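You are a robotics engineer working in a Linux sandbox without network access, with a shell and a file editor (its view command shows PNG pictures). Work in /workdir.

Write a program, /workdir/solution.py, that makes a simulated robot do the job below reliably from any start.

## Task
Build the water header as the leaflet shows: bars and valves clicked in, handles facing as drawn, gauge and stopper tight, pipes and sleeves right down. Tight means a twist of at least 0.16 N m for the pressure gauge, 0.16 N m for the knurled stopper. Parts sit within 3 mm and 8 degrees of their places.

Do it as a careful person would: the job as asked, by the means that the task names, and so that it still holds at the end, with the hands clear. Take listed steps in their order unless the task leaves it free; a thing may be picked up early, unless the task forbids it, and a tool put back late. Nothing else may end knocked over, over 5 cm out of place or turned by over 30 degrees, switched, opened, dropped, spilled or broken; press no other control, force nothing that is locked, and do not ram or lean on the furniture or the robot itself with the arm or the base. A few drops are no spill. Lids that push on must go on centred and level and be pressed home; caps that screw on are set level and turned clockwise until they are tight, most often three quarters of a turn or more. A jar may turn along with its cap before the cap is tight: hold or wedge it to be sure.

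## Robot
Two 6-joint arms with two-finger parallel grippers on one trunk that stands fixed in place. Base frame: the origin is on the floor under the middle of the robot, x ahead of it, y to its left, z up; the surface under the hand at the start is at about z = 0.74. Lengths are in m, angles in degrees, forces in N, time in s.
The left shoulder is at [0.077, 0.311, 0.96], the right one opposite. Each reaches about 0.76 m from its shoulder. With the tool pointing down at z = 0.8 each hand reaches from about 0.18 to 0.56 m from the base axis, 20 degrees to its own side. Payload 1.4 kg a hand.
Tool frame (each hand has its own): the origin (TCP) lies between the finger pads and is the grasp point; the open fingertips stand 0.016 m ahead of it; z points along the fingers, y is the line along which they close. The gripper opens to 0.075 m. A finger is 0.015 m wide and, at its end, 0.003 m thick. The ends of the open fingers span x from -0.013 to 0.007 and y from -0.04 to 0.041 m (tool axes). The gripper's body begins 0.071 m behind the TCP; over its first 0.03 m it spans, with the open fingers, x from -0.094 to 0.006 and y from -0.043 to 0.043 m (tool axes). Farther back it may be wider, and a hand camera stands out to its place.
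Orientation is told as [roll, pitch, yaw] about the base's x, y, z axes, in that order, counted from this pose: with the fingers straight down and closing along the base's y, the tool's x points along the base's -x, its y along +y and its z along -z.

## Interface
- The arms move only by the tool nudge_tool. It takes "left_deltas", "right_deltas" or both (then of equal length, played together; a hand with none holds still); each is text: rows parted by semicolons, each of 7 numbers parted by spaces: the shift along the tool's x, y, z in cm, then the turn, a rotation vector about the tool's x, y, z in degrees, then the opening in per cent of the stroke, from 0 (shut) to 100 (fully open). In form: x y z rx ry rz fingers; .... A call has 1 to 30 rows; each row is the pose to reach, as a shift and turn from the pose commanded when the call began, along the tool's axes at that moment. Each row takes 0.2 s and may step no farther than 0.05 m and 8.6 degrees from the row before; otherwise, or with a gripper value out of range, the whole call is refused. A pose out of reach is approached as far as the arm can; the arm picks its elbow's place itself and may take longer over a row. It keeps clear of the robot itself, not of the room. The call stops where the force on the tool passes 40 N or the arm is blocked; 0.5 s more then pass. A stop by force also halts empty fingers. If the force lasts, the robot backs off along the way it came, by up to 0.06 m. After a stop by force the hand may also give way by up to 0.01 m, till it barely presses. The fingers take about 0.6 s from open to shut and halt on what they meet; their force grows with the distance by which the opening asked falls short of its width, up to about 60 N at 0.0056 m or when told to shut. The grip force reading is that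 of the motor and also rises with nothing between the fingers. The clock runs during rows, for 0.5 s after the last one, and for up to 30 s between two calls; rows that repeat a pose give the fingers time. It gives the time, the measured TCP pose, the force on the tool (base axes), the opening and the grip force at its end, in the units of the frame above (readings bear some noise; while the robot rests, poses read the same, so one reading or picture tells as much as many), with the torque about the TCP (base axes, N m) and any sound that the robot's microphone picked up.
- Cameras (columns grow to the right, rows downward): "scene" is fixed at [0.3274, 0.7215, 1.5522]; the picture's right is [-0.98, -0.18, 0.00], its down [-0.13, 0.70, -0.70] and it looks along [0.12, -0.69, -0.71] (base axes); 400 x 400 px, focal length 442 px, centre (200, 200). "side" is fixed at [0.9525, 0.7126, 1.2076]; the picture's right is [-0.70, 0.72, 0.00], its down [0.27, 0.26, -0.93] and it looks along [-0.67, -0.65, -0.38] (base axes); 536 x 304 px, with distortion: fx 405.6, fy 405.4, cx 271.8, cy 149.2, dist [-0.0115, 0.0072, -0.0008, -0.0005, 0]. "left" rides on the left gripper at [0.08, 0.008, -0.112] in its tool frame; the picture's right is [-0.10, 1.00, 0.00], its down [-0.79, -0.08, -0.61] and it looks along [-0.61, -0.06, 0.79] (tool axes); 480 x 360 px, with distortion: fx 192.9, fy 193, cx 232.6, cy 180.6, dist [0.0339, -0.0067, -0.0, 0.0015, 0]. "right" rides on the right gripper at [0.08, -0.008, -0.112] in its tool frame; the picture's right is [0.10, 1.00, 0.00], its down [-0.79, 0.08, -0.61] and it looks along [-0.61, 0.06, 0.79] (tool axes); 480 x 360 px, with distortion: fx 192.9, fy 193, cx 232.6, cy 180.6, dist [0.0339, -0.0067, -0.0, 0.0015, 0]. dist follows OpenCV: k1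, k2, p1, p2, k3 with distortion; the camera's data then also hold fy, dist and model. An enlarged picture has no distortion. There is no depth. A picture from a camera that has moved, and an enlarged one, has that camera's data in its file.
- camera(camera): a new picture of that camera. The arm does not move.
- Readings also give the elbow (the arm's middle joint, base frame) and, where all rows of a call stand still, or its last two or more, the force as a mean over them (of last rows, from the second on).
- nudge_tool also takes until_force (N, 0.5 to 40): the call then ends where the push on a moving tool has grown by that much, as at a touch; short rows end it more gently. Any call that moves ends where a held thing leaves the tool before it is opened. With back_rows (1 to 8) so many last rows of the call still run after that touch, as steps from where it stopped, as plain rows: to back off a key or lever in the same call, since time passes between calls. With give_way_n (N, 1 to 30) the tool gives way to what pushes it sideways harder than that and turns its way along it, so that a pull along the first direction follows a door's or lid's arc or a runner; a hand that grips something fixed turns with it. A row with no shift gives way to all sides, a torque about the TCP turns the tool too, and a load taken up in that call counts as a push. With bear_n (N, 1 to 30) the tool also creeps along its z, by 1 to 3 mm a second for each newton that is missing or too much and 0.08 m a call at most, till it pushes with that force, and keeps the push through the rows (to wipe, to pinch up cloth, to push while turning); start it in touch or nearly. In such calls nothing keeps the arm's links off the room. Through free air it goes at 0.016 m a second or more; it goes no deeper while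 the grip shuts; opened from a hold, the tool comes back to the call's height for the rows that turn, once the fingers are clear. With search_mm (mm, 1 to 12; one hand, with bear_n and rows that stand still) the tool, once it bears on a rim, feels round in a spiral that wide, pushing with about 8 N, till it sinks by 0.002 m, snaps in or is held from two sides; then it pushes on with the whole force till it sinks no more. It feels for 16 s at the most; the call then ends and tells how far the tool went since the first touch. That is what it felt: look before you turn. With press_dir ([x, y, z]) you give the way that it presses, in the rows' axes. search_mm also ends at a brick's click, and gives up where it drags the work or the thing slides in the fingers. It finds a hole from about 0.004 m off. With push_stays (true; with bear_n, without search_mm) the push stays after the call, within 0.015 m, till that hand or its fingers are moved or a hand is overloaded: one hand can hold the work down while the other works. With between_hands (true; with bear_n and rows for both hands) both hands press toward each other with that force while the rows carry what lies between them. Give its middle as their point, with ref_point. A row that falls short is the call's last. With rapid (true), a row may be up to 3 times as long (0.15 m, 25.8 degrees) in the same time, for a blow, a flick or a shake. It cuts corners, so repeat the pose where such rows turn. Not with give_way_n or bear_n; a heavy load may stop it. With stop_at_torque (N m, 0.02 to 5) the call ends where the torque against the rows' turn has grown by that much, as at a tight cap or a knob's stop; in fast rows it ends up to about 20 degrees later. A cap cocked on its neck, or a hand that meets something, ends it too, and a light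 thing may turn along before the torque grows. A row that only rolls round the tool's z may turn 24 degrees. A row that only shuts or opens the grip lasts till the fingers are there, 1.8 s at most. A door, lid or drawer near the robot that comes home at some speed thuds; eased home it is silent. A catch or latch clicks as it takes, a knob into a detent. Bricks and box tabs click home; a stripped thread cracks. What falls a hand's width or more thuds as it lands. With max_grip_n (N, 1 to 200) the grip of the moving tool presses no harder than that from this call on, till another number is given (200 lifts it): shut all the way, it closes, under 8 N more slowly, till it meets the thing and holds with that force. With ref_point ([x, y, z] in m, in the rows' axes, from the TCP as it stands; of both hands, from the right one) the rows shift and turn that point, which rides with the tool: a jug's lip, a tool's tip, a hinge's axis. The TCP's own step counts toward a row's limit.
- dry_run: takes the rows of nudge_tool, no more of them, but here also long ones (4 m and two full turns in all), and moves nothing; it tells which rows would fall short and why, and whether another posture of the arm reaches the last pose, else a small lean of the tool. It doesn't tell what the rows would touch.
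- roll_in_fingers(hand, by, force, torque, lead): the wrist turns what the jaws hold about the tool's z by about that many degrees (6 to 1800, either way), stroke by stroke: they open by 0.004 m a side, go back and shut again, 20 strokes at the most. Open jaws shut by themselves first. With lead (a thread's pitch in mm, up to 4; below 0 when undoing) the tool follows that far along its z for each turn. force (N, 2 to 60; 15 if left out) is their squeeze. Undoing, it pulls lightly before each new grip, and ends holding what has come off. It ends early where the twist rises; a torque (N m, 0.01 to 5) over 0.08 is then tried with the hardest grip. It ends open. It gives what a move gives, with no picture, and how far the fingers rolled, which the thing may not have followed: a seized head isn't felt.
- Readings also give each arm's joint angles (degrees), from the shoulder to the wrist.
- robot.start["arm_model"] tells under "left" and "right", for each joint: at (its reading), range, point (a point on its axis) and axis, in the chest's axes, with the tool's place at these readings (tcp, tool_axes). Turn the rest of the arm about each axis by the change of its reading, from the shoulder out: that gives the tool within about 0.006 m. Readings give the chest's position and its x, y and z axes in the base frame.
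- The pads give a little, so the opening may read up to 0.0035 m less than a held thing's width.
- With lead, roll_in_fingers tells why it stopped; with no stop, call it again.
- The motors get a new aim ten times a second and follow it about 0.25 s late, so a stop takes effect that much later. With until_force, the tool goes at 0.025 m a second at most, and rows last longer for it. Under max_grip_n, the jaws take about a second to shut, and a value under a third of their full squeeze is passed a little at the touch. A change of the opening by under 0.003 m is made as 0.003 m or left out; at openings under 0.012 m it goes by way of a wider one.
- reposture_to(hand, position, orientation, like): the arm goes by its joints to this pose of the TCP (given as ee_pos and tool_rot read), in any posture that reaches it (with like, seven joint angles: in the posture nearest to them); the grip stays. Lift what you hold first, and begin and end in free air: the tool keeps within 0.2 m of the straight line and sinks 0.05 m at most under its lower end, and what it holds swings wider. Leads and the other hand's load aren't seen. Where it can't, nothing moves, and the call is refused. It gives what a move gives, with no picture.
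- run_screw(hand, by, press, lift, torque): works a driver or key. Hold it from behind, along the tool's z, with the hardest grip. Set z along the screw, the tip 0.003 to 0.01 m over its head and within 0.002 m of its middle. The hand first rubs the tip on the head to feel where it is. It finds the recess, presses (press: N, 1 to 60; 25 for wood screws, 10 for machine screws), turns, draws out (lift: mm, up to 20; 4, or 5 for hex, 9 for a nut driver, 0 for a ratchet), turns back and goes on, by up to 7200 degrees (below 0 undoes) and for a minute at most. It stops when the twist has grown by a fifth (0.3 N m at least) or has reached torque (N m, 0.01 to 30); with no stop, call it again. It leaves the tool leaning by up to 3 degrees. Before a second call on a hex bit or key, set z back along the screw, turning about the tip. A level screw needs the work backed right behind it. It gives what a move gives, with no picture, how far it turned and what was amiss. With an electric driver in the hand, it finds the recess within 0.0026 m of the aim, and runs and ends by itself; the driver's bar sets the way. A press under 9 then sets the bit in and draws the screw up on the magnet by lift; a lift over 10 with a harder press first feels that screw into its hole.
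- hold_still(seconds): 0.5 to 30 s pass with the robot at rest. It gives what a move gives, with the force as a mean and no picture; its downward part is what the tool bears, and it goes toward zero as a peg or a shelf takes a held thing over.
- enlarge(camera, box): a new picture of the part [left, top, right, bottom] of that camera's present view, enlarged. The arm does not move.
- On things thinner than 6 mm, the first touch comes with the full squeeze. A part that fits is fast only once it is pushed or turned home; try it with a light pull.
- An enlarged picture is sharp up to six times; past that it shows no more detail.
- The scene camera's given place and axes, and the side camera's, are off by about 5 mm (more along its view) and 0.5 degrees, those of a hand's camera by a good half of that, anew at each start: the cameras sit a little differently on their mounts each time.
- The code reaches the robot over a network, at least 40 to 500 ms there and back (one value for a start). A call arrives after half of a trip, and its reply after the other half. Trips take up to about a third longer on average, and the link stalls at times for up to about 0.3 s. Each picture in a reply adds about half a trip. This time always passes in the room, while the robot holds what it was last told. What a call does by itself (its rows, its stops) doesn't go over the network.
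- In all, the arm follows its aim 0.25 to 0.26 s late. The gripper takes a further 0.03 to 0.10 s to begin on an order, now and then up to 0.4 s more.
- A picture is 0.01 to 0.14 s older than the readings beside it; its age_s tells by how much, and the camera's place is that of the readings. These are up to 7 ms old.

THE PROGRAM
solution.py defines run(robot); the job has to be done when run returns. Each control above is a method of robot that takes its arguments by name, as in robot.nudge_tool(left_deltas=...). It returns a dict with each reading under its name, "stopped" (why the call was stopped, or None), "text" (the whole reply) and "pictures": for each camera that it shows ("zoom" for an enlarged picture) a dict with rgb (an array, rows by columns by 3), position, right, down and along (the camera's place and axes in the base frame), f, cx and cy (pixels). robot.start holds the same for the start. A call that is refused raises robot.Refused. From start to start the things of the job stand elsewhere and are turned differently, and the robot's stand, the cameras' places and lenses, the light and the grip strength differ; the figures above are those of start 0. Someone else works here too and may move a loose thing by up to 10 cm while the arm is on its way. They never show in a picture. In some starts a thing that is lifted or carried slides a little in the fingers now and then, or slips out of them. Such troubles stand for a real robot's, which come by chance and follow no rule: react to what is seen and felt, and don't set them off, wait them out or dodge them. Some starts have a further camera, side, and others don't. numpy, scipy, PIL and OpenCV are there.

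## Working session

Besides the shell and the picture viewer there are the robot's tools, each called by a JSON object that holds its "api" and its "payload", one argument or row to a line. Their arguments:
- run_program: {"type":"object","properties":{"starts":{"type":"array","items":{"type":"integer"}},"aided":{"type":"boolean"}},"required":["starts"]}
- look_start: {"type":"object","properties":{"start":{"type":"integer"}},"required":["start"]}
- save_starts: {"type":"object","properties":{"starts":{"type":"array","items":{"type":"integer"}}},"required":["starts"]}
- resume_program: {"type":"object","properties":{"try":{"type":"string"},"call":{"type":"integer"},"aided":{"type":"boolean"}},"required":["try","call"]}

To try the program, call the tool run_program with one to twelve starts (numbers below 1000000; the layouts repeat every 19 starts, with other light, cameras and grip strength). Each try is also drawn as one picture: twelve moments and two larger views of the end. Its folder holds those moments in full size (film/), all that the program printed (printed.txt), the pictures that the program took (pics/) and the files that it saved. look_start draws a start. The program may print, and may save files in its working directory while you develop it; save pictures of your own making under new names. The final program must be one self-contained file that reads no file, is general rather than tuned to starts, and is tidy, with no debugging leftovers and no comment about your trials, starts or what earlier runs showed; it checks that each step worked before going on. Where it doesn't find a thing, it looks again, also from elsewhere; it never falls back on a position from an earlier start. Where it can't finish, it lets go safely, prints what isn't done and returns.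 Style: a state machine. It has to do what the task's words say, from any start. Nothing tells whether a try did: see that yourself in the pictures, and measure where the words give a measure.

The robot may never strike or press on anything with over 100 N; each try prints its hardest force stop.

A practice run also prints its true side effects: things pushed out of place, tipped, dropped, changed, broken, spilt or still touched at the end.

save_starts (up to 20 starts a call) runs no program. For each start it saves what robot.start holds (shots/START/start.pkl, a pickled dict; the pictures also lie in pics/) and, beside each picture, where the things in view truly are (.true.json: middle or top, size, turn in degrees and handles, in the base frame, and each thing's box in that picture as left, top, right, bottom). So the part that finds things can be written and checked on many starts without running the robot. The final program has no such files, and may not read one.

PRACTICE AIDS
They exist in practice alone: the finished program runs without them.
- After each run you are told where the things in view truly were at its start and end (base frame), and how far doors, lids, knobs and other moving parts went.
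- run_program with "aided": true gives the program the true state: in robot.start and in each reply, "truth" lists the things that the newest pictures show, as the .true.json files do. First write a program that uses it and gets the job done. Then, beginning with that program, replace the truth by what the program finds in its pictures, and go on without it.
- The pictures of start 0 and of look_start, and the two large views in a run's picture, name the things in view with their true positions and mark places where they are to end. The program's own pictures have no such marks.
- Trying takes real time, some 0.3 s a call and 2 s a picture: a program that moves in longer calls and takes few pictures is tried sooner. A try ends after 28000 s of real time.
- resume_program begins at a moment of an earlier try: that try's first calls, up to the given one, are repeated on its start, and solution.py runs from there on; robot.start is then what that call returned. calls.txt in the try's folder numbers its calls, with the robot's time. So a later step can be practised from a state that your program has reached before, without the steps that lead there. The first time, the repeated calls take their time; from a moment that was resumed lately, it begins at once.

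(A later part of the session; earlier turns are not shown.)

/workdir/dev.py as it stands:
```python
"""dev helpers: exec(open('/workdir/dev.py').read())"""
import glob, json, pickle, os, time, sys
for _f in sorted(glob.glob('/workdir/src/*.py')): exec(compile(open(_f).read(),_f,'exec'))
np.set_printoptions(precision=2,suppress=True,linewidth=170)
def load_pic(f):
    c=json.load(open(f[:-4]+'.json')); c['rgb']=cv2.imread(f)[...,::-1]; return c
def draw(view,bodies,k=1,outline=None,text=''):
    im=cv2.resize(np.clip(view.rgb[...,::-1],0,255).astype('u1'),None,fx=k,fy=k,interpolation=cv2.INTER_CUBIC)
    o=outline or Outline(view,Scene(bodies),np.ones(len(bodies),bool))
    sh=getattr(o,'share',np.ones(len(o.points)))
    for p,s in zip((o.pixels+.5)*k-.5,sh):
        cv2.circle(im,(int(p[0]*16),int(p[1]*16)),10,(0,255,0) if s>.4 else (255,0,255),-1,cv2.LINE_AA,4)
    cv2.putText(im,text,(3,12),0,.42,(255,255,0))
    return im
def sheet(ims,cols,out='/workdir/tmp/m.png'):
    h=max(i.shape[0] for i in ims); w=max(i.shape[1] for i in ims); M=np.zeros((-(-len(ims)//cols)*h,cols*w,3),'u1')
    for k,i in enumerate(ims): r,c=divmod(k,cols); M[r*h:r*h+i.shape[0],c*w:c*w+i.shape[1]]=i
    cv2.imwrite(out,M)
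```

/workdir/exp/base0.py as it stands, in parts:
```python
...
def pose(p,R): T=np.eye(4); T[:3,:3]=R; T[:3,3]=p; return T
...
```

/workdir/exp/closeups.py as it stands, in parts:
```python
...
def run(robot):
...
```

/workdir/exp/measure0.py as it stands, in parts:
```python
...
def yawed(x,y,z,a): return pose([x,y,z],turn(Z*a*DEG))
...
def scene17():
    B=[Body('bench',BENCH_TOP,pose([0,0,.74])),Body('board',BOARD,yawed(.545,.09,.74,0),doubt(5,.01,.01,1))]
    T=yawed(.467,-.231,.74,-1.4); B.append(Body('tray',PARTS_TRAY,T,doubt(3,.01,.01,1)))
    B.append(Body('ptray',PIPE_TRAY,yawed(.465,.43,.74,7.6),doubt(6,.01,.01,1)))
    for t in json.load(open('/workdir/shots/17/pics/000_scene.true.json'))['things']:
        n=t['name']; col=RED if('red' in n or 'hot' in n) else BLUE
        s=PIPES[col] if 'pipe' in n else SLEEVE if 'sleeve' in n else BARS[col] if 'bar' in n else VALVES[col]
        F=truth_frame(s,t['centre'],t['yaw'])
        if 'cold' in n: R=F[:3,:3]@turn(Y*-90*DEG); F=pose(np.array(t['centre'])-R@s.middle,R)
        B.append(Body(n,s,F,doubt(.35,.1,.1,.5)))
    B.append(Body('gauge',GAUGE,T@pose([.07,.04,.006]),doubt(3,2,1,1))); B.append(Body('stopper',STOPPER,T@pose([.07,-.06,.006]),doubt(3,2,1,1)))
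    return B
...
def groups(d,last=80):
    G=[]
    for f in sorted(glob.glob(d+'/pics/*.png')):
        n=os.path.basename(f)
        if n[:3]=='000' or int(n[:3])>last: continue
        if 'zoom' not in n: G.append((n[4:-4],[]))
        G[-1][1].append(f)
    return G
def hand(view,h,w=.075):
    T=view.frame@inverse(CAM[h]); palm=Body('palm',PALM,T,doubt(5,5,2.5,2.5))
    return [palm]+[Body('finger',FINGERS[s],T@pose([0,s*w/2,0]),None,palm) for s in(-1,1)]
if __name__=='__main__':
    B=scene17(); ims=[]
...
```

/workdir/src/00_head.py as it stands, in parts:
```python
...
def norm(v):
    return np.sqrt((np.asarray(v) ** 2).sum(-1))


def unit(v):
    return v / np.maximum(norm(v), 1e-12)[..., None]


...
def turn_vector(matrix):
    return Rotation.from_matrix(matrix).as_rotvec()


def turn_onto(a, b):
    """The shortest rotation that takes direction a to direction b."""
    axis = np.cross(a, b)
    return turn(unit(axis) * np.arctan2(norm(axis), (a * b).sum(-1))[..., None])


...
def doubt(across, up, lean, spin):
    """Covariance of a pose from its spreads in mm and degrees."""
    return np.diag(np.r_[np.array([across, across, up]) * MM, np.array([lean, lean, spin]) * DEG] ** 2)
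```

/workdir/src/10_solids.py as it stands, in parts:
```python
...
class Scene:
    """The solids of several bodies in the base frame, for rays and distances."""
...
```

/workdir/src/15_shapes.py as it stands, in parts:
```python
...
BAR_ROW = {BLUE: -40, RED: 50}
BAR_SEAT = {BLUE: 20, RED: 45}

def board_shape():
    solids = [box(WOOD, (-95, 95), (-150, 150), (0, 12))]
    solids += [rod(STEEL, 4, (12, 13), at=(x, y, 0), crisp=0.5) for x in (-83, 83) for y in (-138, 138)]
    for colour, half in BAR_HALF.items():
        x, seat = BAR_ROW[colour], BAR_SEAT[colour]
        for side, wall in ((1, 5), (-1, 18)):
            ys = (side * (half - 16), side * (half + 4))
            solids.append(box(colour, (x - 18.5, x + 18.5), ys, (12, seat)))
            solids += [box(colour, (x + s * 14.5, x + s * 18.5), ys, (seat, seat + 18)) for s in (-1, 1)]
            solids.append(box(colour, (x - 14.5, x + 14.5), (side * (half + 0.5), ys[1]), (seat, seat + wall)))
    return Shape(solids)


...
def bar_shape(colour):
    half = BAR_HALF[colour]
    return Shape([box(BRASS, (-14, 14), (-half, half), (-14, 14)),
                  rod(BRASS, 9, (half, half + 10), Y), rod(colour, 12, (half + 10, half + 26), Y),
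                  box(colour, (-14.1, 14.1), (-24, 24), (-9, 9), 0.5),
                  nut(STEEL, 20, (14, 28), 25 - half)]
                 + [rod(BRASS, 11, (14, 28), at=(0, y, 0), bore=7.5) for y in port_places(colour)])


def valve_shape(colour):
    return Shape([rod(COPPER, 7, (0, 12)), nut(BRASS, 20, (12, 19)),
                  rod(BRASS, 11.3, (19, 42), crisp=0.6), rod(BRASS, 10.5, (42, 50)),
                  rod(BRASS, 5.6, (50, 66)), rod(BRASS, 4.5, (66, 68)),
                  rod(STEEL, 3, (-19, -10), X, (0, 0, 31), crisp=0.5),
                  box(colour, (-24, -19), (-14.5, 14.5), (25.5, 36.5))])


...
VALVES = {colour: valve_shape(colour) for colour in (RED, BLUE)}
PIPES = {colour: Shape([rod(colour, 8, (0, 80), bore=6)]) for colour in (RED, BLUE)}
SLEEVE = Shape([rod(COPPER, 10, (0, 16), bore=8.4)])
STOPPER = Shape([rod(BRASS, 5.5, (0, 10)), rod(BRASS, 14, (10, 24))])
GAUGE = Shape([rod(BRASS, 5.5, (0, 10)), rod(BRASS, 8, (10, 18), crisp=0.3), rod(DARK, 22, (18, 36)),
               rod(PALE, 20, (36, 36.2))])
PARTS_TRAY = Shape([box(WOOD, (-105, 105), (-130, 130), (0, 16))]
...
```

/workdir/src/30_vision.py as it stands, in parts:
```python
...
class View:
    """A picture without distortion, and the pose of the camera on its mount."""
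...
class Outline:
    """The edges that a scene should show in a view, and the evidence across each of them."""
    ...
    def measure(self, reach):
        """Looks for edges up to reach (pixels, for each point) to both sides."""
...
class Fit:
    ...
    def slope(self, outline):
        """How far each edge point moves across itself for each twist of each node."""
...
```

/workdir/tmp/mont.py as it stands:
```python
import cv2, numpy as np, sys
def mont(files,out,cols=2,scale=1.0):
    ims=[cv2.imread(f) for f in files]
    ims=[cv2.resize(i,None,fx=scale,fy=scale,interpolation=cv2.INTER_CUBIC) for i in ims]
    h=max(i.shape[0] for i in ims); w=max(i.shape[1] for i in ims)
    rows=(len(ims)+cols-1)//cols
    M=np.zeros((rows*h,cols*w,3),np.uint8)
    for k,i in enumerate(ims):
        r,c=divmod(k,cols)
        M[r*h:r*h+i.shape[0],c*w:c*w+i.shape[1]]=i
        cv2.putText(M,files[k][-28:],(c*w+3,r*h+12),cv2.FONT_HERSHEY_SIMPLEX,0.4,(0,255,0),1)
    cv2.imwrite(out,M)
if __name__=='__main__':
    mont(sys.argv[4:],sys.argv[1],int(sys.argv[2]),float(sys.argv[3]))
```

View /workdir/tmp/m.png

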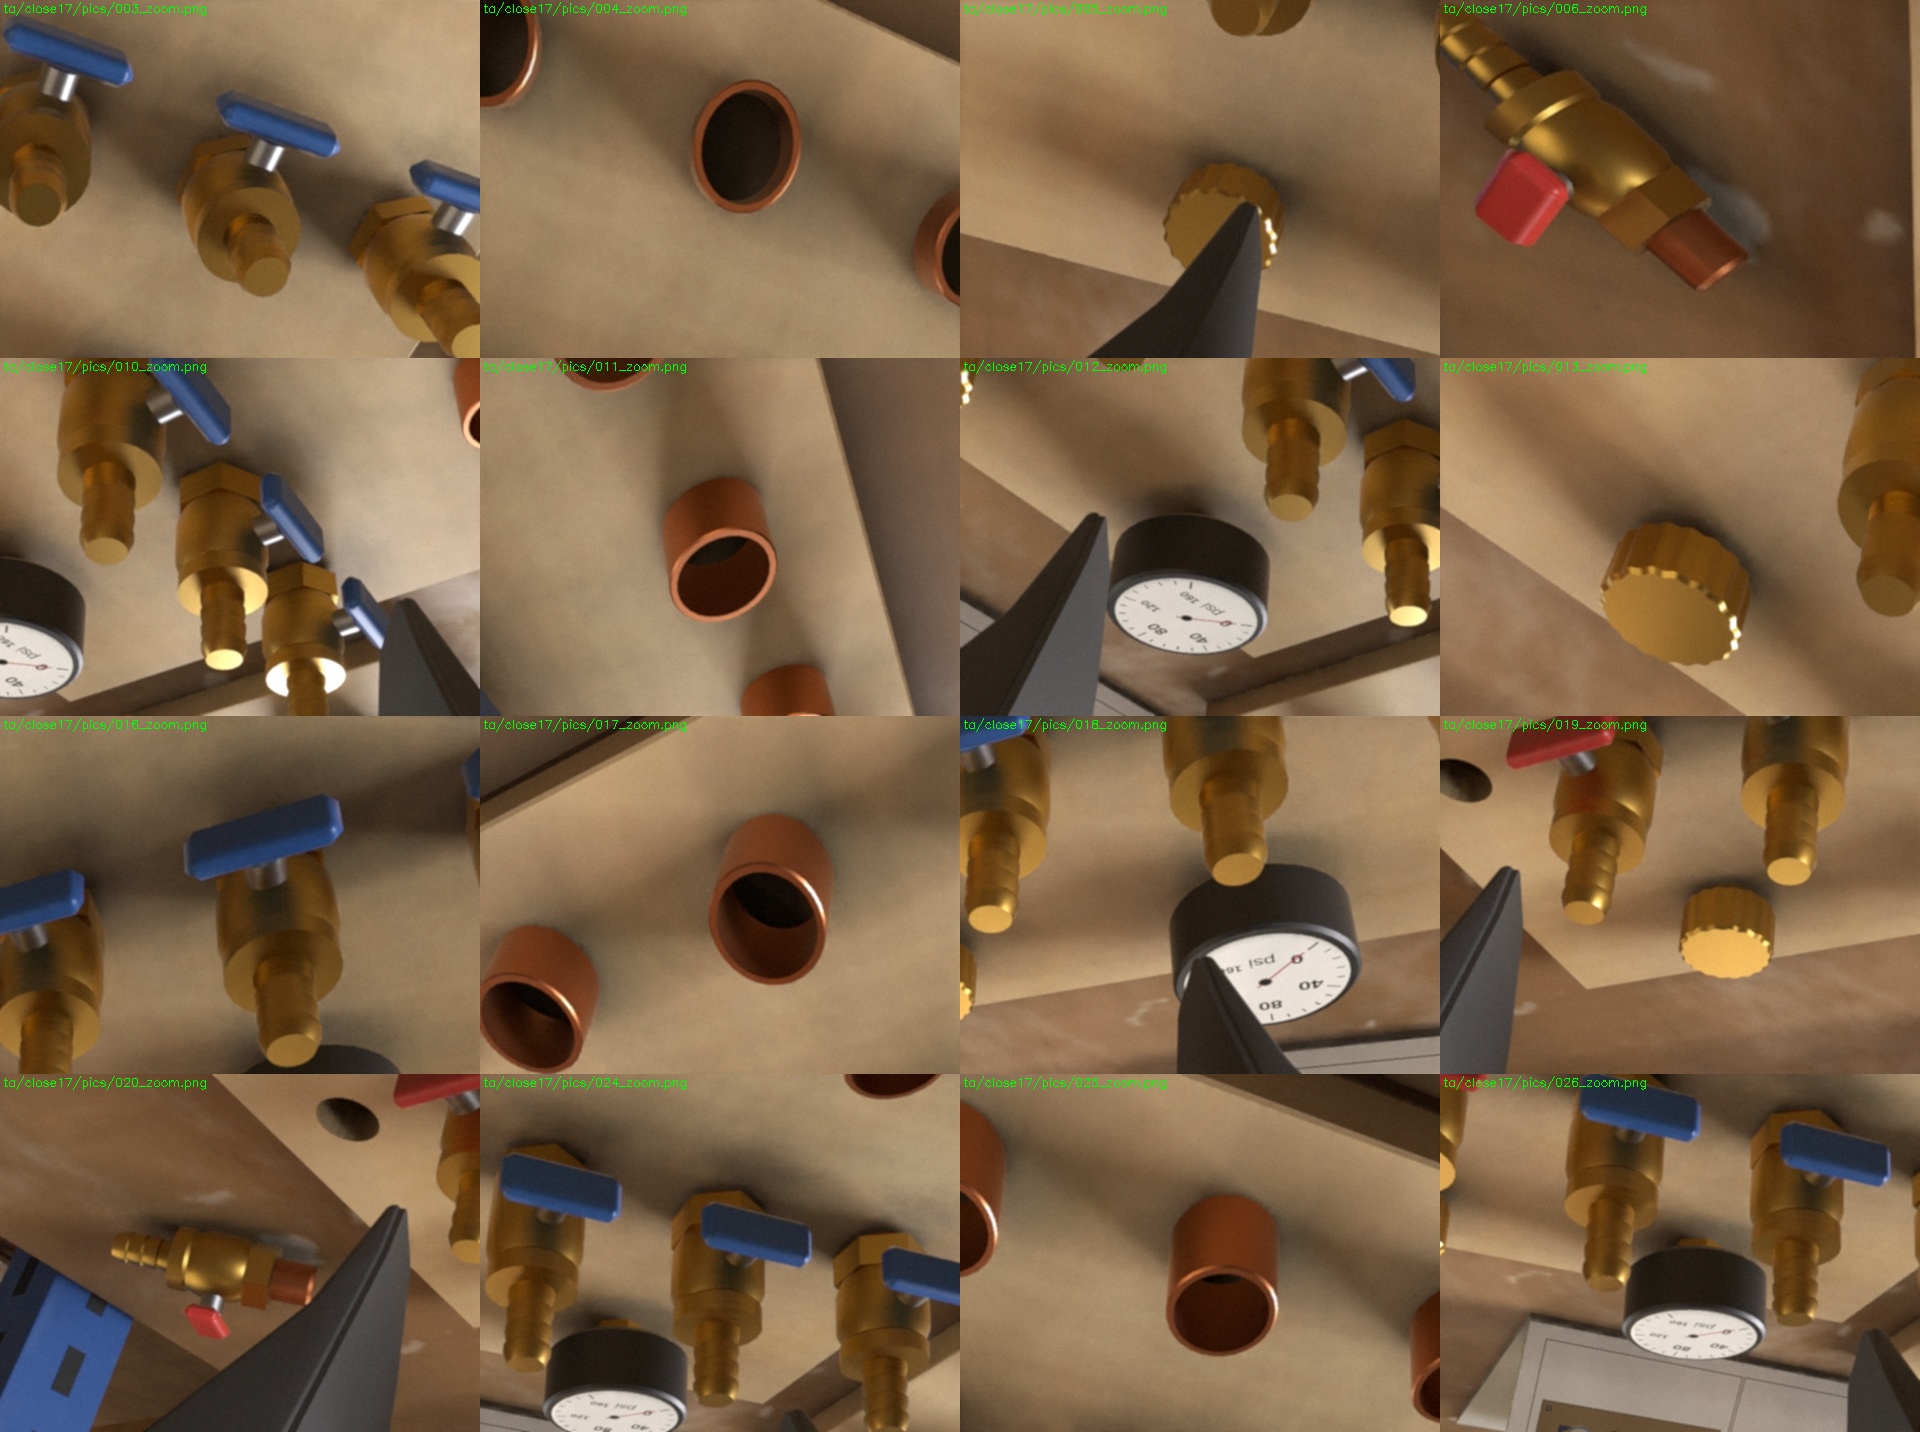

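```bash
cd /workdir; cat > exp/measure1.py <<'E'
exec(open('/workdir/exp/measure0.py').read().split("if __name__")[0])
import scipy.sparse as sp
B=scene17()
R=turn_onto(Z,unit(np.array([-.1,-1,0.])))
G=groups('/workdir/data/close17',81)
views=[]; mounts=[]
for h,fs in G:
    vs=[View(load_pic(f)) for f in fs]; H=hand(vs[0],h)
    for v,f in zip(vs,fs): v.mount=H[0]; v.name=f[-13:]; v.H=H
    covs=[b.cov for b in B]
    for b in B: b.cov=None
    Fit(vs[:1],B+H,B).run(3,1)
    for b,c in zip(B,covs): b.cov=c
    views+=vs; mounts.append(H[0]); H[0].cov=doubt(3,3,1,1)
names={id(s):n for n,s in dict(board=BOARD,hot=BARS[RED],cold=BARS[BLUE],valve=VALVES[BLUE],rvalve=VALVES[RED],pipe=PIPES[BLUE],rpipe=PIPES[RED],sleeve=SLEEVE,stopper=STOPPER,gauge=GAUGE,tray=PARTS_TRAY,ptray=PIPE_TRAY,bench=BENCH_TOP).items()}
class Fit2(Fit):
    def observe(self,cov,sigmas):
        self.outlines=[]
        for v in self.views:
            sc=Scene(self.bodies+v.H); o=Outline(v,sc,np.r_[self.wanted,[False]*3]); self.outlines.append(o)
        self.slopes=[self.slope(o) for o in self.outlines]
        for o in self.outlines: o.measure(np.zeros(len(o.points)))
    def apply(self,twist):
        Fit.apply(self,twist)
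        for node,slot in self.slots.items():
            for v in self.views:
                if v.mount is node:
                    for s,b in zip((-1,1),v.H[1:]): b.frame=node.frame@pose([0,s*.0375,0])
f=Fit2(views,B); f.run(0,4)
# face offsets
keys={}; rows=[]
for o,S in zip(f.outlines,f.slopes):
    for k in range(len(o.points)):
        if o.share[k]<.2: continue
        i=o.solid[k]; sc=o.scene; s=sc.solids[i]; F=sc.frame[i]; b=sc.bodies[sc.owner[i]]; p=(o.points[k]-F[:3,3])@F[:3,:3]
        n=names[id(b.shape)]; n={'rvalve':'valve','rpipe':'pipe'}.get(n,n); j=b.shape.solids.index(s); faces=[]
        if s.radius:
            r=norm(p[:2]); rad=np.r_[p[:2]/r,0]
            faces.append(('r' if abs(r-s.radius)<1e-5 else 'bore',rad))
            if abs(abs(p[2])-s.half[2])<1e-6: faces.append(('top' if p[2]>0 else 'bot',Z))
            if n in('tray','board','hot','cold'): faces+= [('cx',X),('cy',Y)]
        else:
            for m,pl in enumerate(s.planes):
                if abs(pl[:3]@p+pl[3])<1e-6:
                    a=abs(pl[:3]).argmax()
                    if abs(pl[a])>.999 and (a==2 or s.planes[7,3]<-8): faces.append(('xyz'[a]+('+' if pl[a]>0 else '-'),np.eye(3)[a]))
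                    else: faces.append(('flat',pl[:3]))
        rows.append((S[k],[(keys.setdefault((n,j,fn),len(keys)),o.pull[k]@F[:3,:3]@d) for fn,d in faces],o.offset[k],o.weight[k]))
N=len(f.moved); A=np.zeros((len(rows),N+len(keys)),np.float32)
for r,(s,fs,off,w) in enumerate(rows):
    A[r,:N]=s
    for c,v in fs: A[r,N+c]=v
y=np.array([r[2] for r in rows]); w=np.array([r[3] for r in rows]); w0=w.copy()
P=np.zeros((A.shape[1],)*2); P[:N,:N]=f.prior; P[N:,N:]=np.eye(len(keys))/(1.5*MM)**2
A=A.astype(float)
for it in range(4):
    Hh=P+A.T*w@A; x=np.linalg.solve(Hh,A.T@(w*y)-np.r_[f.prior@f.moved,np.zeros(len(keys))]); res=y-A@x; w=w0/(1+res**2/1.5**2)
sd=np.sqrt(np.diag(np.linalg.inv(Hh)))
print('rms px',np.sqrt(np.average(y**2,weights=w)),np.sqrt(np.average(res**2,weights=w)))
out={}
for (n,j,fn),c in sorted(keys.items()):
    if sd[N+c]<.8*MM: out.setdefault((n,j),[]).append('%s %+.1f(%.1f)'%(fn,x[N+c]/MM,sd[N+c]/MM))
for k,v in out.items(): print(k,' '.join(v))
for b in B[1:]:
    d=x[f.slots[b]] if b in f.slots else np.zeros(6)
    print(b.name,(b.frame[:3,3]+d[:3])/MM,(turn_vector(b.frame[:3,:3])+d[3:])/DEG,round(b.support,2))
pickle.dump([(v.name,v.frame) for v in views],open('/workdir/tmp/views17.pkl','wb'))
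ims=[draw(v,None,outline=o,text=v.name) for v,o in zip(views,f.outlines) if 'zoom' in v.name]
for i in range(0,len(ims),16): sheet(ims[i:i+16],4,'/workdir/tmp/m%d.png'%(i//16))
E
time python3 exp/measure1.py
```

```text
rms px 0.6435564036471404 0.4878986237034324
('board', 0) x+ -1.3(0.3) x- +0.2(0.3) y+ -0.6(0.3) y- +1.0(0.3) z+ -0.3(0.2) z- +0.2(0.2)
('board', 1) bot +0.2(0.5) cx +0.2(0.5) cy +0.3(0.5) r +0.1(0.4) top -0.1(0.5)
('board', 2) bot +0.5(0.5) cx -0.0(0.4) cy -0.4(0.3) r -0.0(0.2) top +0.3(0.4)
('board', 3) bot +0.2(0.6) cx -0.2(0.7) cy +0.3(0.5) r -0.3(0.3) top -0.3(0.6)
('board', 4) bot -0.2(0.6) cx -0.7(0.7) cy -0.6(0.4) r -0.1(0.3) top -0.9(0.6)
('board', 5) x+ -0.5(0.5) x- -0.3(0.3) y+ +0.6(0.3) y- -1.5(0.3) z+ +0.8(0.3) z- +0.3(0.2)
('board', 6) x+ -1.0(0.3) x- -0.0(0.3) y+ -0.0(0.3) y- -1.2(0.3) z+ +0.8(0.3)
('board', 7) x+ -0.6(0.3) x- +0.5(0.3) y+ +0.0(0.3) y- -0.9(0.3) z+ +1.5(0.3) z- +0.2(0.8)
('board', 8) y+ -0.3(0.3) y- -0.2(0.6) z+ -0.4(0.3) z- +0.1(0.5)
('board', 9) x+ -0.4(0.4) x- -0.8(0.3) y+ +2.3(0.3) y- +0.1(0.3) z+ +2.3(0.4) z- +0.7(0.3)
('board', 10) x+ -0.8(0.4) x- -0.5(0.3) y+ +1.3(0.4) y- +0.2(0.4) z+ +0.5(0.4)
('board', 11) x+ -1.7(0.4) x- +0.3(0.4) y+ +0.8(0.3) y- -0.5(0.3) z+ +2.1(0.4)
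('board', 12) x+ -0.5(0.6) y+ -0.3(0.3) y- +1.6(0.3) z+ +1.7(0.3) z- +0.2(0.6)
('board', 13) x+ +0.2(0.4) x- +0.8(0.3) y+ +0.8(0.3) y- -1.3(0.3) z+ -2.4(0.4) z- +0.8(0.2)
('board', 14) x+ -0.6(0.4) x- +1.1(0.4) y+ -0.4(0.3) y- -0.9(0.4) z+ -1.5(0.3)
('board', 15) x+ -0.5(0.4) x- +2.0(0.4) y+ -0.8(0.3) y- -1.2(0.3) z+ -2.3(0.3) z- -1.7(0.5)
('board', 16) y+ -0.4(0.4) y- +0.6(0.6) z+ -2.2(0.4) z- -0.8(0.6)
('board', 17) x+ +0.8(0.4) x- +0.8(0.3) y+ +1.3(0.3) y- -0.4(0.3) z+ -2.6(0.5) z- +0.5(0.2)
('board', 18) x+ +0.0(0.6) x- +1.2(0.4) y+ +0.6(0.3) y- +0.1(0.4) z+ -2.0(0.3)
('board', 19) x+ -1.0(0.5) x- +1.3(0.5) y+ +0.6(0.3) y- -1.1(0.5) z+ -1.5(0.3) z- -1.7(0.7)
('board', 20) x+ +0.4(0.8) y+ -0.1(0.4) y- +0.2(0.4) z+ -0.9(0.3)
('cold', 0) x+ -1.2(0.2) x- +0.1(0.2) y+ -1.1(0.4) y- +0.1(0.3) z+ -0.0(0.3) z- +1.1(0.3)
('cold', 2) cx -0.4(0.6) cy -0.7(0.5) r -0.7(0.3)
('cold', 3) x+ -0.4(0.3) y+ -0.2(0.5) y- -1.6(0.4) z+ -0.2(0.3) z- +1.3(0.3)
('cold', 4) flat -1.1(0.4) z+ +0.5(0.4) z- -0.0(0.5)
('cold', 5) bore -0.1(0.5) cx +0.2(0.3) cy -1.0(0.4) r +0.1(0.2) top +0.0(0.3)
('cold', 6) bore +0.5(0.7) cx -0.0(0.4) cy -1.4(0.3) r +0.2(0.2) top +0.2(0.3)
('cold', 7) bore +0.9(0.7) cx -0.0(0.3) cy -0.7(0.3) r -0.1(0.2) top +0.4(0.3)
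('gauge', 2) bot -0.1(0.7) r -0.4(0.1) top +0.6(0.7)
('gauge', 3) bot +0.2(0.7) r +0.1(0.1) top +0.3(0.7)
('hot', 0) x+ -0.5(0.2) x- +1.0(0.2) y+ -1.1(0.2) y- +0.3(0.2) z+ -0.6(0.2) z- +0.2(0.2)
('hot', 1) cx +0.4(0.5) cy -0.0(0.6) r +0.1(0.2) top -1.4(0.3)
('hot', 2) bot -1.2(0.2) cx +0.3(0.3) cy -0.3(0.4) r -0.7(0.1) top -2.2(0.2)
('hot', 3) x- +0.3(0.2) y+ +0.2(0.3) y- -1.2(0.4) z+ -0.6(0.3) z- +0.6(0.3)
('hot', 4) flat -0.4(0.1) z+ -0.2(0.3) z- +0.2(0.4)
('hot', 5) bore +0.1(0.1) bot +0.0(0.4) cx +0.6(0.2) cy -0.9(0.2) r +0.2(0.1) top -0.1(0.3)
('hot', 6) bore +0.1(0.1) bot -0.3(0.3) cx +0.7(0.2) cy -0.5(0.2) r +0.2(0.1) top -0.3(0.2)
('pipe', 0) bore -0.3(0.1) bot +0.1(0.2) r -0.5(0.0) top -0.8(0.2)
('ptray', 0) z+ +0.1(0.2) z- +0.2(0.2)
('sleeve', 0) bore -0.2(0.0) bot -0.3(0.2) r -0.7(0.0) top -0.1(0.2)
('stopper', 1) r -0.5(0.2)
('tray', 0) z+ +0.3(0.2) z- -0.2(0.2)
('tray', 1) bot +1.0(0.4) r +0.3(0.1) top +0.7(0.3)
('valve', 1) flat -0.0(0.2) z- +0.7(0.3)
('valve', 2) r -0.2(0.1) top +0.1(0.5)
('valve', 3) bot +0.8(0.5) r +0.1(0.1) top +0.2(0.2)
('valve', 4) bot +0.1(0.3) r -0.1(0.1) top +0.3(0.3)
('valve', 5) bot +0.7(0.5) r -0.0(0.1) top +0.0(0.2)
('valve', 6) bot +1.4(0.5) r +0.0(0.2) top -0.3(0.5)
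('valve', 7) x+ +0.5(0.1) x- +0.6(0.1) y+ -0.1(0.2) y- +0.6(0.2) z+ +0.3(0.2) z- +1.4(0.2)
board [549.69  85.6  740.  ] [0.   0.   0.02] 0.57
tray [ 469.01 -231.48  740.  ] [ 0.01 -0.01 -1.4 ] 0.5
ptray [467.21 427.01 740.  ] [-0.01  0.    7.44] 0.51
blue pipe stub [523.82 539.24 756.05] [0.03 0.01 8.  ] 0.69
copper sleeve [ 388.87 -331.03  756.07] [ 0.03  0.02 -1.  ] 0.7
blue pipe stub [530.42 489.66 756.05] [0.01 0.03 8.  ] 0.62
copper sleeve [ 390.51 -279.77  755.9 ] [ 0.01  0.03 -1.  ] 0.61
blue pipe stub [536.9  440.04 756.  ] [-0.02  0.01  8.  ] 0.64
copper sleeve [ 391.82 -228.56  755.94] [-0.01  0.03 -1.  ] 0.51
red pipe stub [543.3  390.62 755.97] [0.1  0.01 8.  ] 0.58
copper sleeve [ 392.66 -178.4   756.08] [-0.02  0.04 -1.  ] 0.6
red pipe stub [549.59 340.8  755.93] [0.09 0.03 8.01] 0.63
copper sleeve [ 393.21 -127.87  756.01] [ 0.01 -0.   -1.  ] 0.73
cold water bar [385.8  303.08 769.9 ] [118.98 -15.64 119.07] 0.43
blue handled valve [ 469.26 -130.35  743.97] [ 0.02 -0.   -1.25] 0.39
blue handled valve [ 468.36 -180.95  743.94] [ 0.03  0.   -1.86] 0.4
blue handled valve [ 467.65 -230.64  744.15] [-0.05  0.03 -0.81] 0.45
hot water bar [463.48 419.07 770.03] [-0.04  0.05  7.35] 0.45
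red handled valve [ 466.36 -281.59  744.  ] [-0.01  0.03 -1.07] 0.46
gauge [ 539.21 -195.03  746.87] [-0.53  2.61 -1.39] 0.26
stopper [ 536.48 -295.02  745.74] [-0.37 -0.14 -1.4 ] 0.18
real	0m7.175s
user	0m11.074s
sys	0m0.608s
```

```bash
cd /workdir; python3 tmp/mont.py tmp/m.png 4 1 $(ls data/close17/pics/*zoom.png | sed -n 18,33p); python3 - <<'E'
import json,glob,collections
S=collections.defaultdict(set)
for f in glob.glob('/workdir/shots/*/pics/000_scene.true.json'):
    for t in json.load(open(f))['things']: S[t['name']].add(tuple(t.get('size',())))
print(S); print(t)
E
```

```text
defaultdict(<class 'set'>, {'blue pipe stub': {(0.016, 0.016, 0.08)}, 'copper sleeve': {(0.02, 0.02, 0.016)}, 'red pipe stub': {(0.016, 0.016, 0.08)}, 'cold water bar': {(0.246, 0.028, 0.042)}, 'blue handled valve': {(0.029, 0.036, 0.068)}, 'hot water bar': {(0.196, 0.028, 0.042)}, 'red handled valve': {(0.029, 0.036, 0.068)}})
{'name': 'red handled valve', 'centre': [0.494, -0.32, 0.778], 'size': [0.029, 0.036, 0.068], 'yaw': -90.0, 'tilt': 0, 'foot_top_z': [0.744, 0.812], 'box': [79, 224, 89, 238]}
```

View /workdir/tmp/m.png

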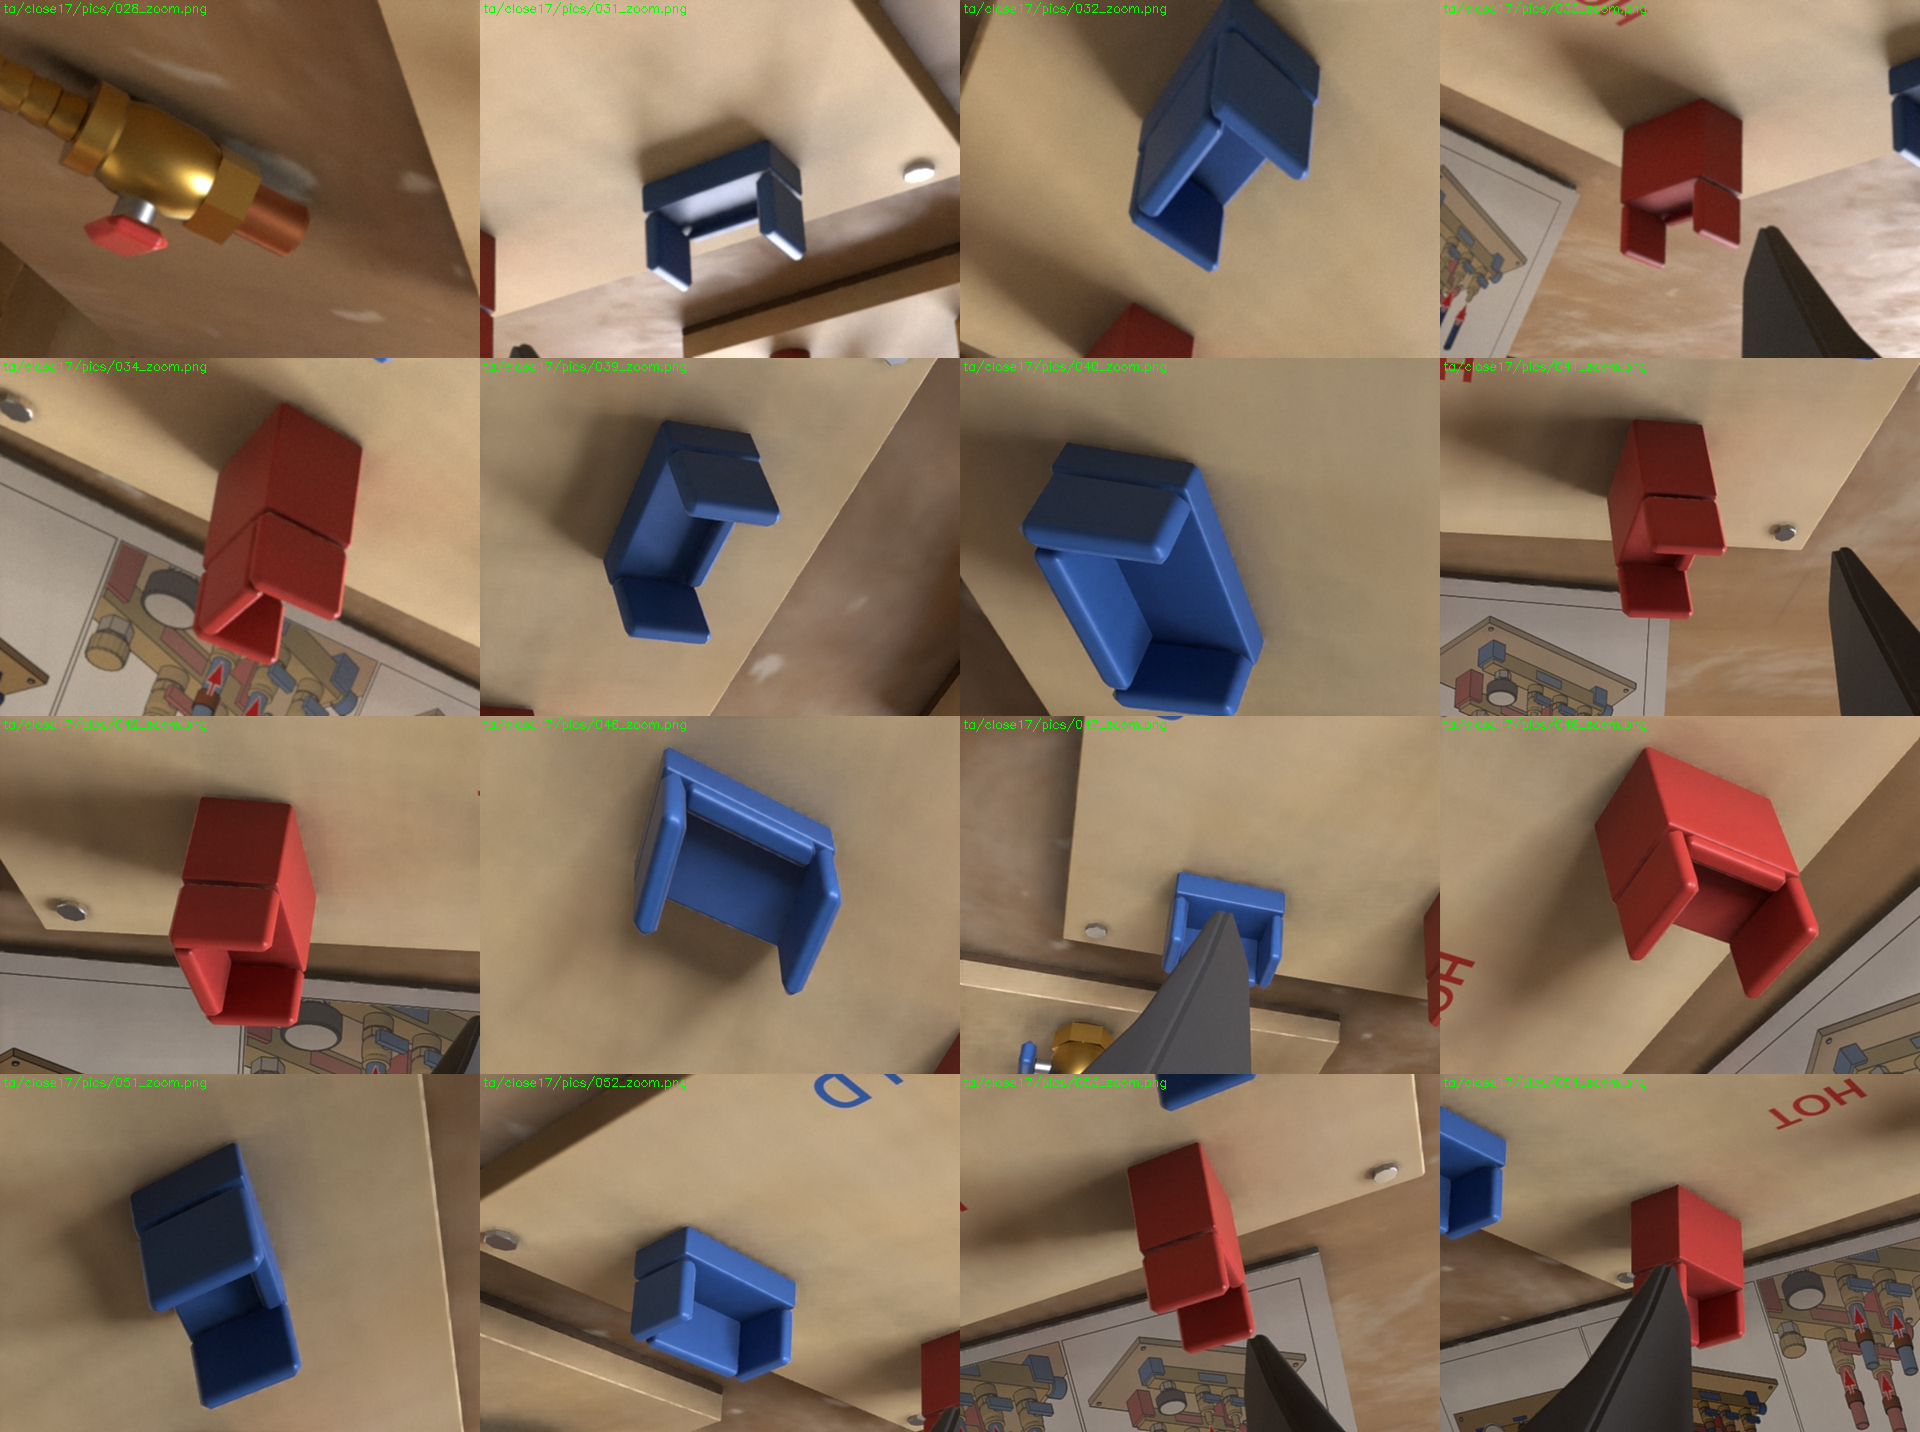

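```bash
cd /workdir; python3 - <<'E'
s=open('src/15_shapes.py').read()
s=s.replace("BAR_SEAT = {BLUE: 20, RED: 45}","BAR_SEAT = {BLUE: 22, RED: 42}")
s=s.replace("ys = (side * (half - 16), side * (half + 4))","ys = (side * (half - 16), side * (half + 4))")
s=s.replace("box(colour, (x - 18.5, x + 18.5), ys, (12, seat))","box(colour, (x - 18, x + 18), ys, (12, seat))")
s=s.replace("(x + s * 14.5, x + s * 18.5)","(x + s * 15, x + s * 18)").replace("(x - 14.5, x + 14.5), (side * (half + 0.5), ys[1])","(x - 15, x + 15), (side * (half + 1), ys[1])")
s=s.replace("rod(colour, 8, (0, 80), bore=6)","rod(colour, 7.5, (0, 79.5), bore=5.7)").replace("rod(COPPER, 10, (0, 16), bore=8.4)","rod(COPPER, 9.4, (0, 16), bore=8.2)")
s=s.replace("rod(BRASS, 9, (half, half + 10), Y), rod(colour, 12, (half + 10, half + 26), Y)","rod(BRASS, 9, (half, half + 9.5), Y), rod(colour, 11.4, (half + 9.5, half + 24.5), Y)")
s=s.replace("box(BRASS, (-14, 14), (-half, half), (-14, 14))","box(BRASS, (-13.5, 13.5), (0.5 - half, half - 0.5), (-13.6, 13.6))").replace("(-14.1, 14.1)","(-13.7, 13.7)")
s=s.replace("nut(STEEL, 20, (14, 28)","nut(STEEL, 19.3, (13.6, 28)").replace("rod(BRASS, 11, (14, 28), at=(0, y, 0), bore=7.5)","rod(BRASS, 11.2, (13.6, 28), at=(0, y, 0), bore=7.6)")
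s=s.replace("box(colour, (-24, -19), (-14.5, 14.5), (25.5, 36.5))","box(colour, (-23.4, -18.6), (-14.2, 14.2), (26.7, 36.7))").replace("(0, 0, 31)","(0, 0, 31.7)")
s=s.replace("rod(DARK, 22, (18, 36))","rod(DARK, 21.6, (18, 36.5))").replace("(36, 36.2)","(36.5, 36.7)").replace("rod(BRASS, 14, (10, 24))","rod(BRASS, 13.5, (10, 24))")
s=s.replace("box(WOOD, (-95, 95), (-150, 150), (0, 12))","box(WOOD, (-94.7, 94.7), (-149.6, 149.6), (0, 12))")
open('src/15_shapes.py','w').write(s)
s=open('exp/measure0.py').read()
s=s.replace("yawed(.545,.09,.74,0)","yawed(.5497,.0856,.74,0)").replace("yawed(.467,-.231,.74,-1.4)","yawed(.469,-.2315,.74,-1.4)").replace("yawed(.465,.43,.74,7.6)","yawed(.467,.427,.74,7.5)").replace("pose([.07,.04,.006])","pose([.07,.038,.006])").replace("pose([.07,-.06,.006])","pose([.07,-.062,.006])")
open('exp/measure0.py','w').write(s)
E
sed -i 's/sd\[N+c\]<.8\*MM/sd[N+c]<1.1*MM/' exp/measure1.py; python3 exp/measure1.py
```

```text
rms px 0.587338877843065 0.4735953995648968
('board', 0) x+ -0.6(0.3) x- -0.4(0.3) y+ +0.3(0.3) y- +0.3(0.3) z+ -0.3(0.2) z- +0.4(0.2)
('board', 1) bot +0.1(0.5) cx -0.2(0.5) cy +0.1(0.4) r +0.2(0.3) top -0.6(0.4)
('board', 2) bot +0.8(0.5) cx -0.4(0.4) cy +0.1(0.3) r +0.1(0.2) top +0.3(0.4)
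('board', 3) bot +0.1(0.7) cx -0.0(0.8) cy -0.3(0.5) r -0.3(0.3) top -0.5(0.6)
('board', 4) bot -0.3(0.6) cx -0.4(0.6) cy -0.2(0.4) r -0.0(0.3) top -0.8(0.6)
('board', 5) x+ -0.4(0.4) x- -0.8(0.3) y+ +1.1(0.3) y- -1.0(0.3) z+ -0.1(0.3) z- +0.2(0.2)
('board', 6) x+ -0.3(0.3) x- -0.5(0.3) y+ +0.2(0.3) y- -0.9(0.3) z+ +0.2(0.3) z- -0.2(1.1)
('board', 7) x+ -0.5(0.3) x- +0.1(0.3) y+ +0.4(0.3) y- -0.8(0.3) z+ -0.0(0.3) z- +0.3(0.5)
('board', 8) x+ +0.2(0.6) y+ +0.0(0.3) y- +1.1(0.6) z+ -1.7(0.3) z- -0.2(0.4)
('board', 9) x+ -0.5(0.4) x- -1.3(0.3) y+ +1.7(0.3) y- -0.6(0.3) z+ -0.1(0.4) z- +0.2(0.2)
('board', 10) x+ -1.1(0.4) x- -0.8(0.3) y+ +1.2(0.3) y- -0.1(0.3) z+ +0.8(0.3)
('board', 11) x+ -1.3(0.3) x- -0.5(0.3) y+ +0.5(0.3) y- -0.5(0.3) z+ +0.9(0.3) z- +0.7(0.6)
('board', 12) x+ -0.6(0.5) x- +0.3(0.8) y+ -0.5(0.3) y- +0.5(0.3) z+ +0.2(0.2) z- -0.4(0.4)
('board', 13) x+ +1.3(0.4) x- +0.4(0.3) y+ +1.0(0.3) y- -1.2(0.3) z+ -0.7(0.3) z- +0.5(0.2)
('board', 14) x+ -0.0(0.4) x- +0.6(0.3) y+ -0.0(0.3) y- -0.7(0.3) z+ -0.1(0.3)
('board', 15) x+ -0.2(0.4) x- +1.9(0.3) y+ -0.3(0.3) y- -1.1(0.3) z+ +0.1(0.3) z- -0.7(0.5)
('board', 16) x+ +1.5(0.9) y+ -0.1(0.4) y- +0.8(0.5) z+ -0.6(0.2) z- -0.2(0.6)
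('board', 17) x+ +1.9(0.4) x- +0.6(0.3) y+ +1.1(0.3) y- -0.6(0.3) z+ -0.4(0.4) z- +0.0(0.2)
('board', 18) x+ -0.7(0.5) x- +0.8(0.4) y+ +0.3(0.3) y- +0.0(0.4) z+ +0.3(0.3)
('board', 19) x+ -0.5(0.5) x- +1.8(0.5) y+ +0.4(0.3) y- -1.2(0.4) z+ +0.5(0.3) z- -0.3(0.6)
('board', 20) x+ +0.8(0.8) y+ -0.1(0.5) y- -0.8(0.4) z+ +0.4(0.3) z- +0.4(1.0)
('cold', 0) x+ -0.9(0.2) x- -0.4(0.2) y+ -0.9(0.4) y- -0.7(0.3) z+ +0.4(0.3) z- +0.9(0.3)
('cold', 1) cy -0.7(1.0) r -0.2(1.1)
('cold', 2) bot -0.1(1.1) cx +0.0(0.4) cy -0.3(0.4) r -0.4(0.2) top -0.6(0.7)
('cold', 3) x+ -0.4(0.3) y+ -0.5(0.5) y- -1.8(0.4) z+ -0.2(0.3) z- +1.4(0.3)
('cold', 4) flat -1.1(0.4) z+ +0.6(0.4) z- +0.1(0.5)
('cold', 5) bore -0.2(0.5) cx +0.2(0.4) cy -1.5(0.4) r +0.1(0.2) top +0.1(0.3)
('cold', 6) bore +0.2(0.6) bot -0.3(0.7) cx -0.1(0.3) cy -1.7(0.3) r -0.0(0.2) top +0.3(0.3)
('cold', 7) bore +1.2(0.6) bot -0.6(0.9) cx -0.6(0.3) cy -0.8(0.3) r +0.0(0.2) top +0.5(0.3)
('gauge', 1) bot -0.1(0.9)
('gauge', 2) bot -0.3(0.7) r -0.3(0.2) top +0.4(0.7)
('gauge', 3) bot +0.1(0.7) r +0.0(0.2) top +0.2(0.7)
('hot', 0) x+ +0.0(0.2) x- +0.7(0.2) y+ -0.6(0.2) y- +0.0(0.2) z+ -0.2(0.2) z- +0.1(0.2)
('hot', 1) cx +0.9(0.5) cy +0.2(0.7) r +0.0(0.2) top -0.5(0.2)
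('hot', 2) bot -0.2(0.2) cx +0.4(0.3) cy -0.2(0.4) r -0.3(0.1) top -0.8(0.2)
('hot', 3) x- +0.3(0.2) y+ +0.1(0.3) y- -0.7(0.3) z+ -0.7(0.3) z- +0.4(0.3)
('hot', 4) flat -0.1(0.1) z+ -0.1(0.3) z- +0.6(0.4)
('hot', 5) bore +0.1(0.1) bot +0.8(0.4) cx +0.2(0.2) cy -0.8(0.2) r +0.2(0.1) top +0.3(0.3)
('hot', 6) bore +0.1(0.1) bot +0.3(0.3) cx +0.5(0.2) cy -0.4(0.1) r +0.2(0.1) top +0.0(0.2)
('pipe', 0) bore -0.1(0.1) bot +0.1(0.2) r -0.1(0.0) top -0.4(0.2)
('ptray', 0) x+ -0.1(1.1) x- +0.1(1.1) y+ -0.8(1.1) y- +0.8(1.0) z+ -0.3(0.2) z- +0.1(0.2)
('sleeve', 0) bore +0.0(0.0) bot -1.0(0.2) r -0.4(0.0) top -0.3(0.2)
('stopper', 1) bot +0.1(1.0) r -0.2(0.2) top +0.3(1.0)
('tray', 0) x+ +1.2(0.8) x- +0.9(0.8) y+ -2.3(0.8) y- +2.2(0.8) z+ -0.7(0.2) z- -1.4(0.2)
('tray', 1) bot -0.3(0.5) cx -1.8(0.8) cy +0.1(0.8) r -0.2(0.1) top -0.5(0.4)
('valve', 1) flat +0.4(0.2) z- +0.7(0.3)
('valve', 2) bot -0.3(0.8) r +0.1(0.1) top +0.2(0.5)
('valve', 3) bot +0.3(0.6) r +0.2(0.1) top -0.4(0.2)
('valve', 4) bot -0.4(0.3) r -0.1(0.1) top -0.2(0.3)
('valve', 5) bot -0.4(0.4) r -0.1(0.1) top -0.0(0.2)
('valve', 6) bot +1.3(0.6) r -0.3(0.2) top -0.6(0.5)
('valve', 7) x+ +0.2(0.1) x- +0.1(0.1) y+ -0.3(0.2) y- +0.7(0.2) z+ +0.1(0.2) z- +0.8(0.2)
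board [550.11  85.16 740.  ] [-0.01 -0.01 -0.  ] 0.6
tray [ 470.16 -231.63  740.  ] [ 0.   -0.   -1.39] 0.52
ptray [467.81 426.68 740.  ] [-0.    0.    7.49] 0.5
blue pipe stub [523.79 539.22 756.37] [ 0.01 -0.    8.  ] 0.72
copper sleeve [ 388.97 -331.07  756.07] [ 0.03  0.02 -1.  ] 0.77
blue pipe stub [530.42 489.7  756.3 ] [0.05 0.02 8.  ] 0.66
copper sleeve [ 390.42 -279.73  755.99] [ 0.01  0.04 -1.  ] 0.66
blue pipe stub [536.85 440.11 756.23] [0.06 0.01 8.  ] 0.66
copper sleeve [ 391.69 -228.98  755.91] [-0.01  0.04 -1.  ] 0.58
red pipe stub [543.3  390.55 756.18] [ 0.06 -0.01  8.  ] 0.6
copper sleeve [ 392.58 -178.59  756.01] [-0.02  0.04 -1.  ] 0.69
red pipe stub [549.61 340.67 756.16] [0.16 0.01 8.  ] 0.66
copper sleeve [ 393.48 -128.3   756.01] [ 0.   -0.01 -1.  ] 0.78
cold water bar [385.63 302.93 769.96] [119.24 -16.1  118.76] 0.46
blue handled valve [ 469.17 -130.19  744.02] [-0.    0.02 -0.55] 0.45
blue handled valve [ 467.94 -180.44  743.92] [-0.04 -0.02 -0.84] 0.42
blue handled valve [ 467.31 -230.42  744.04] [ 0.01  0.03 -1.22] 0.45
hot water bar [463.53 419.1  769.81] [-0.07  0.07  7.51] 0.46
red handled valve [ 465.95 -281.17  744.04] [-0.01  0.   -1.46] 0.46
gauge [ 540.14 -196.61  746.49] [-1.12  3.45 -1.36] 0.26
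stopper [ 536.7  -294.83  746.68] [ 0.15  0.07 -1.4 ] 0.15
```

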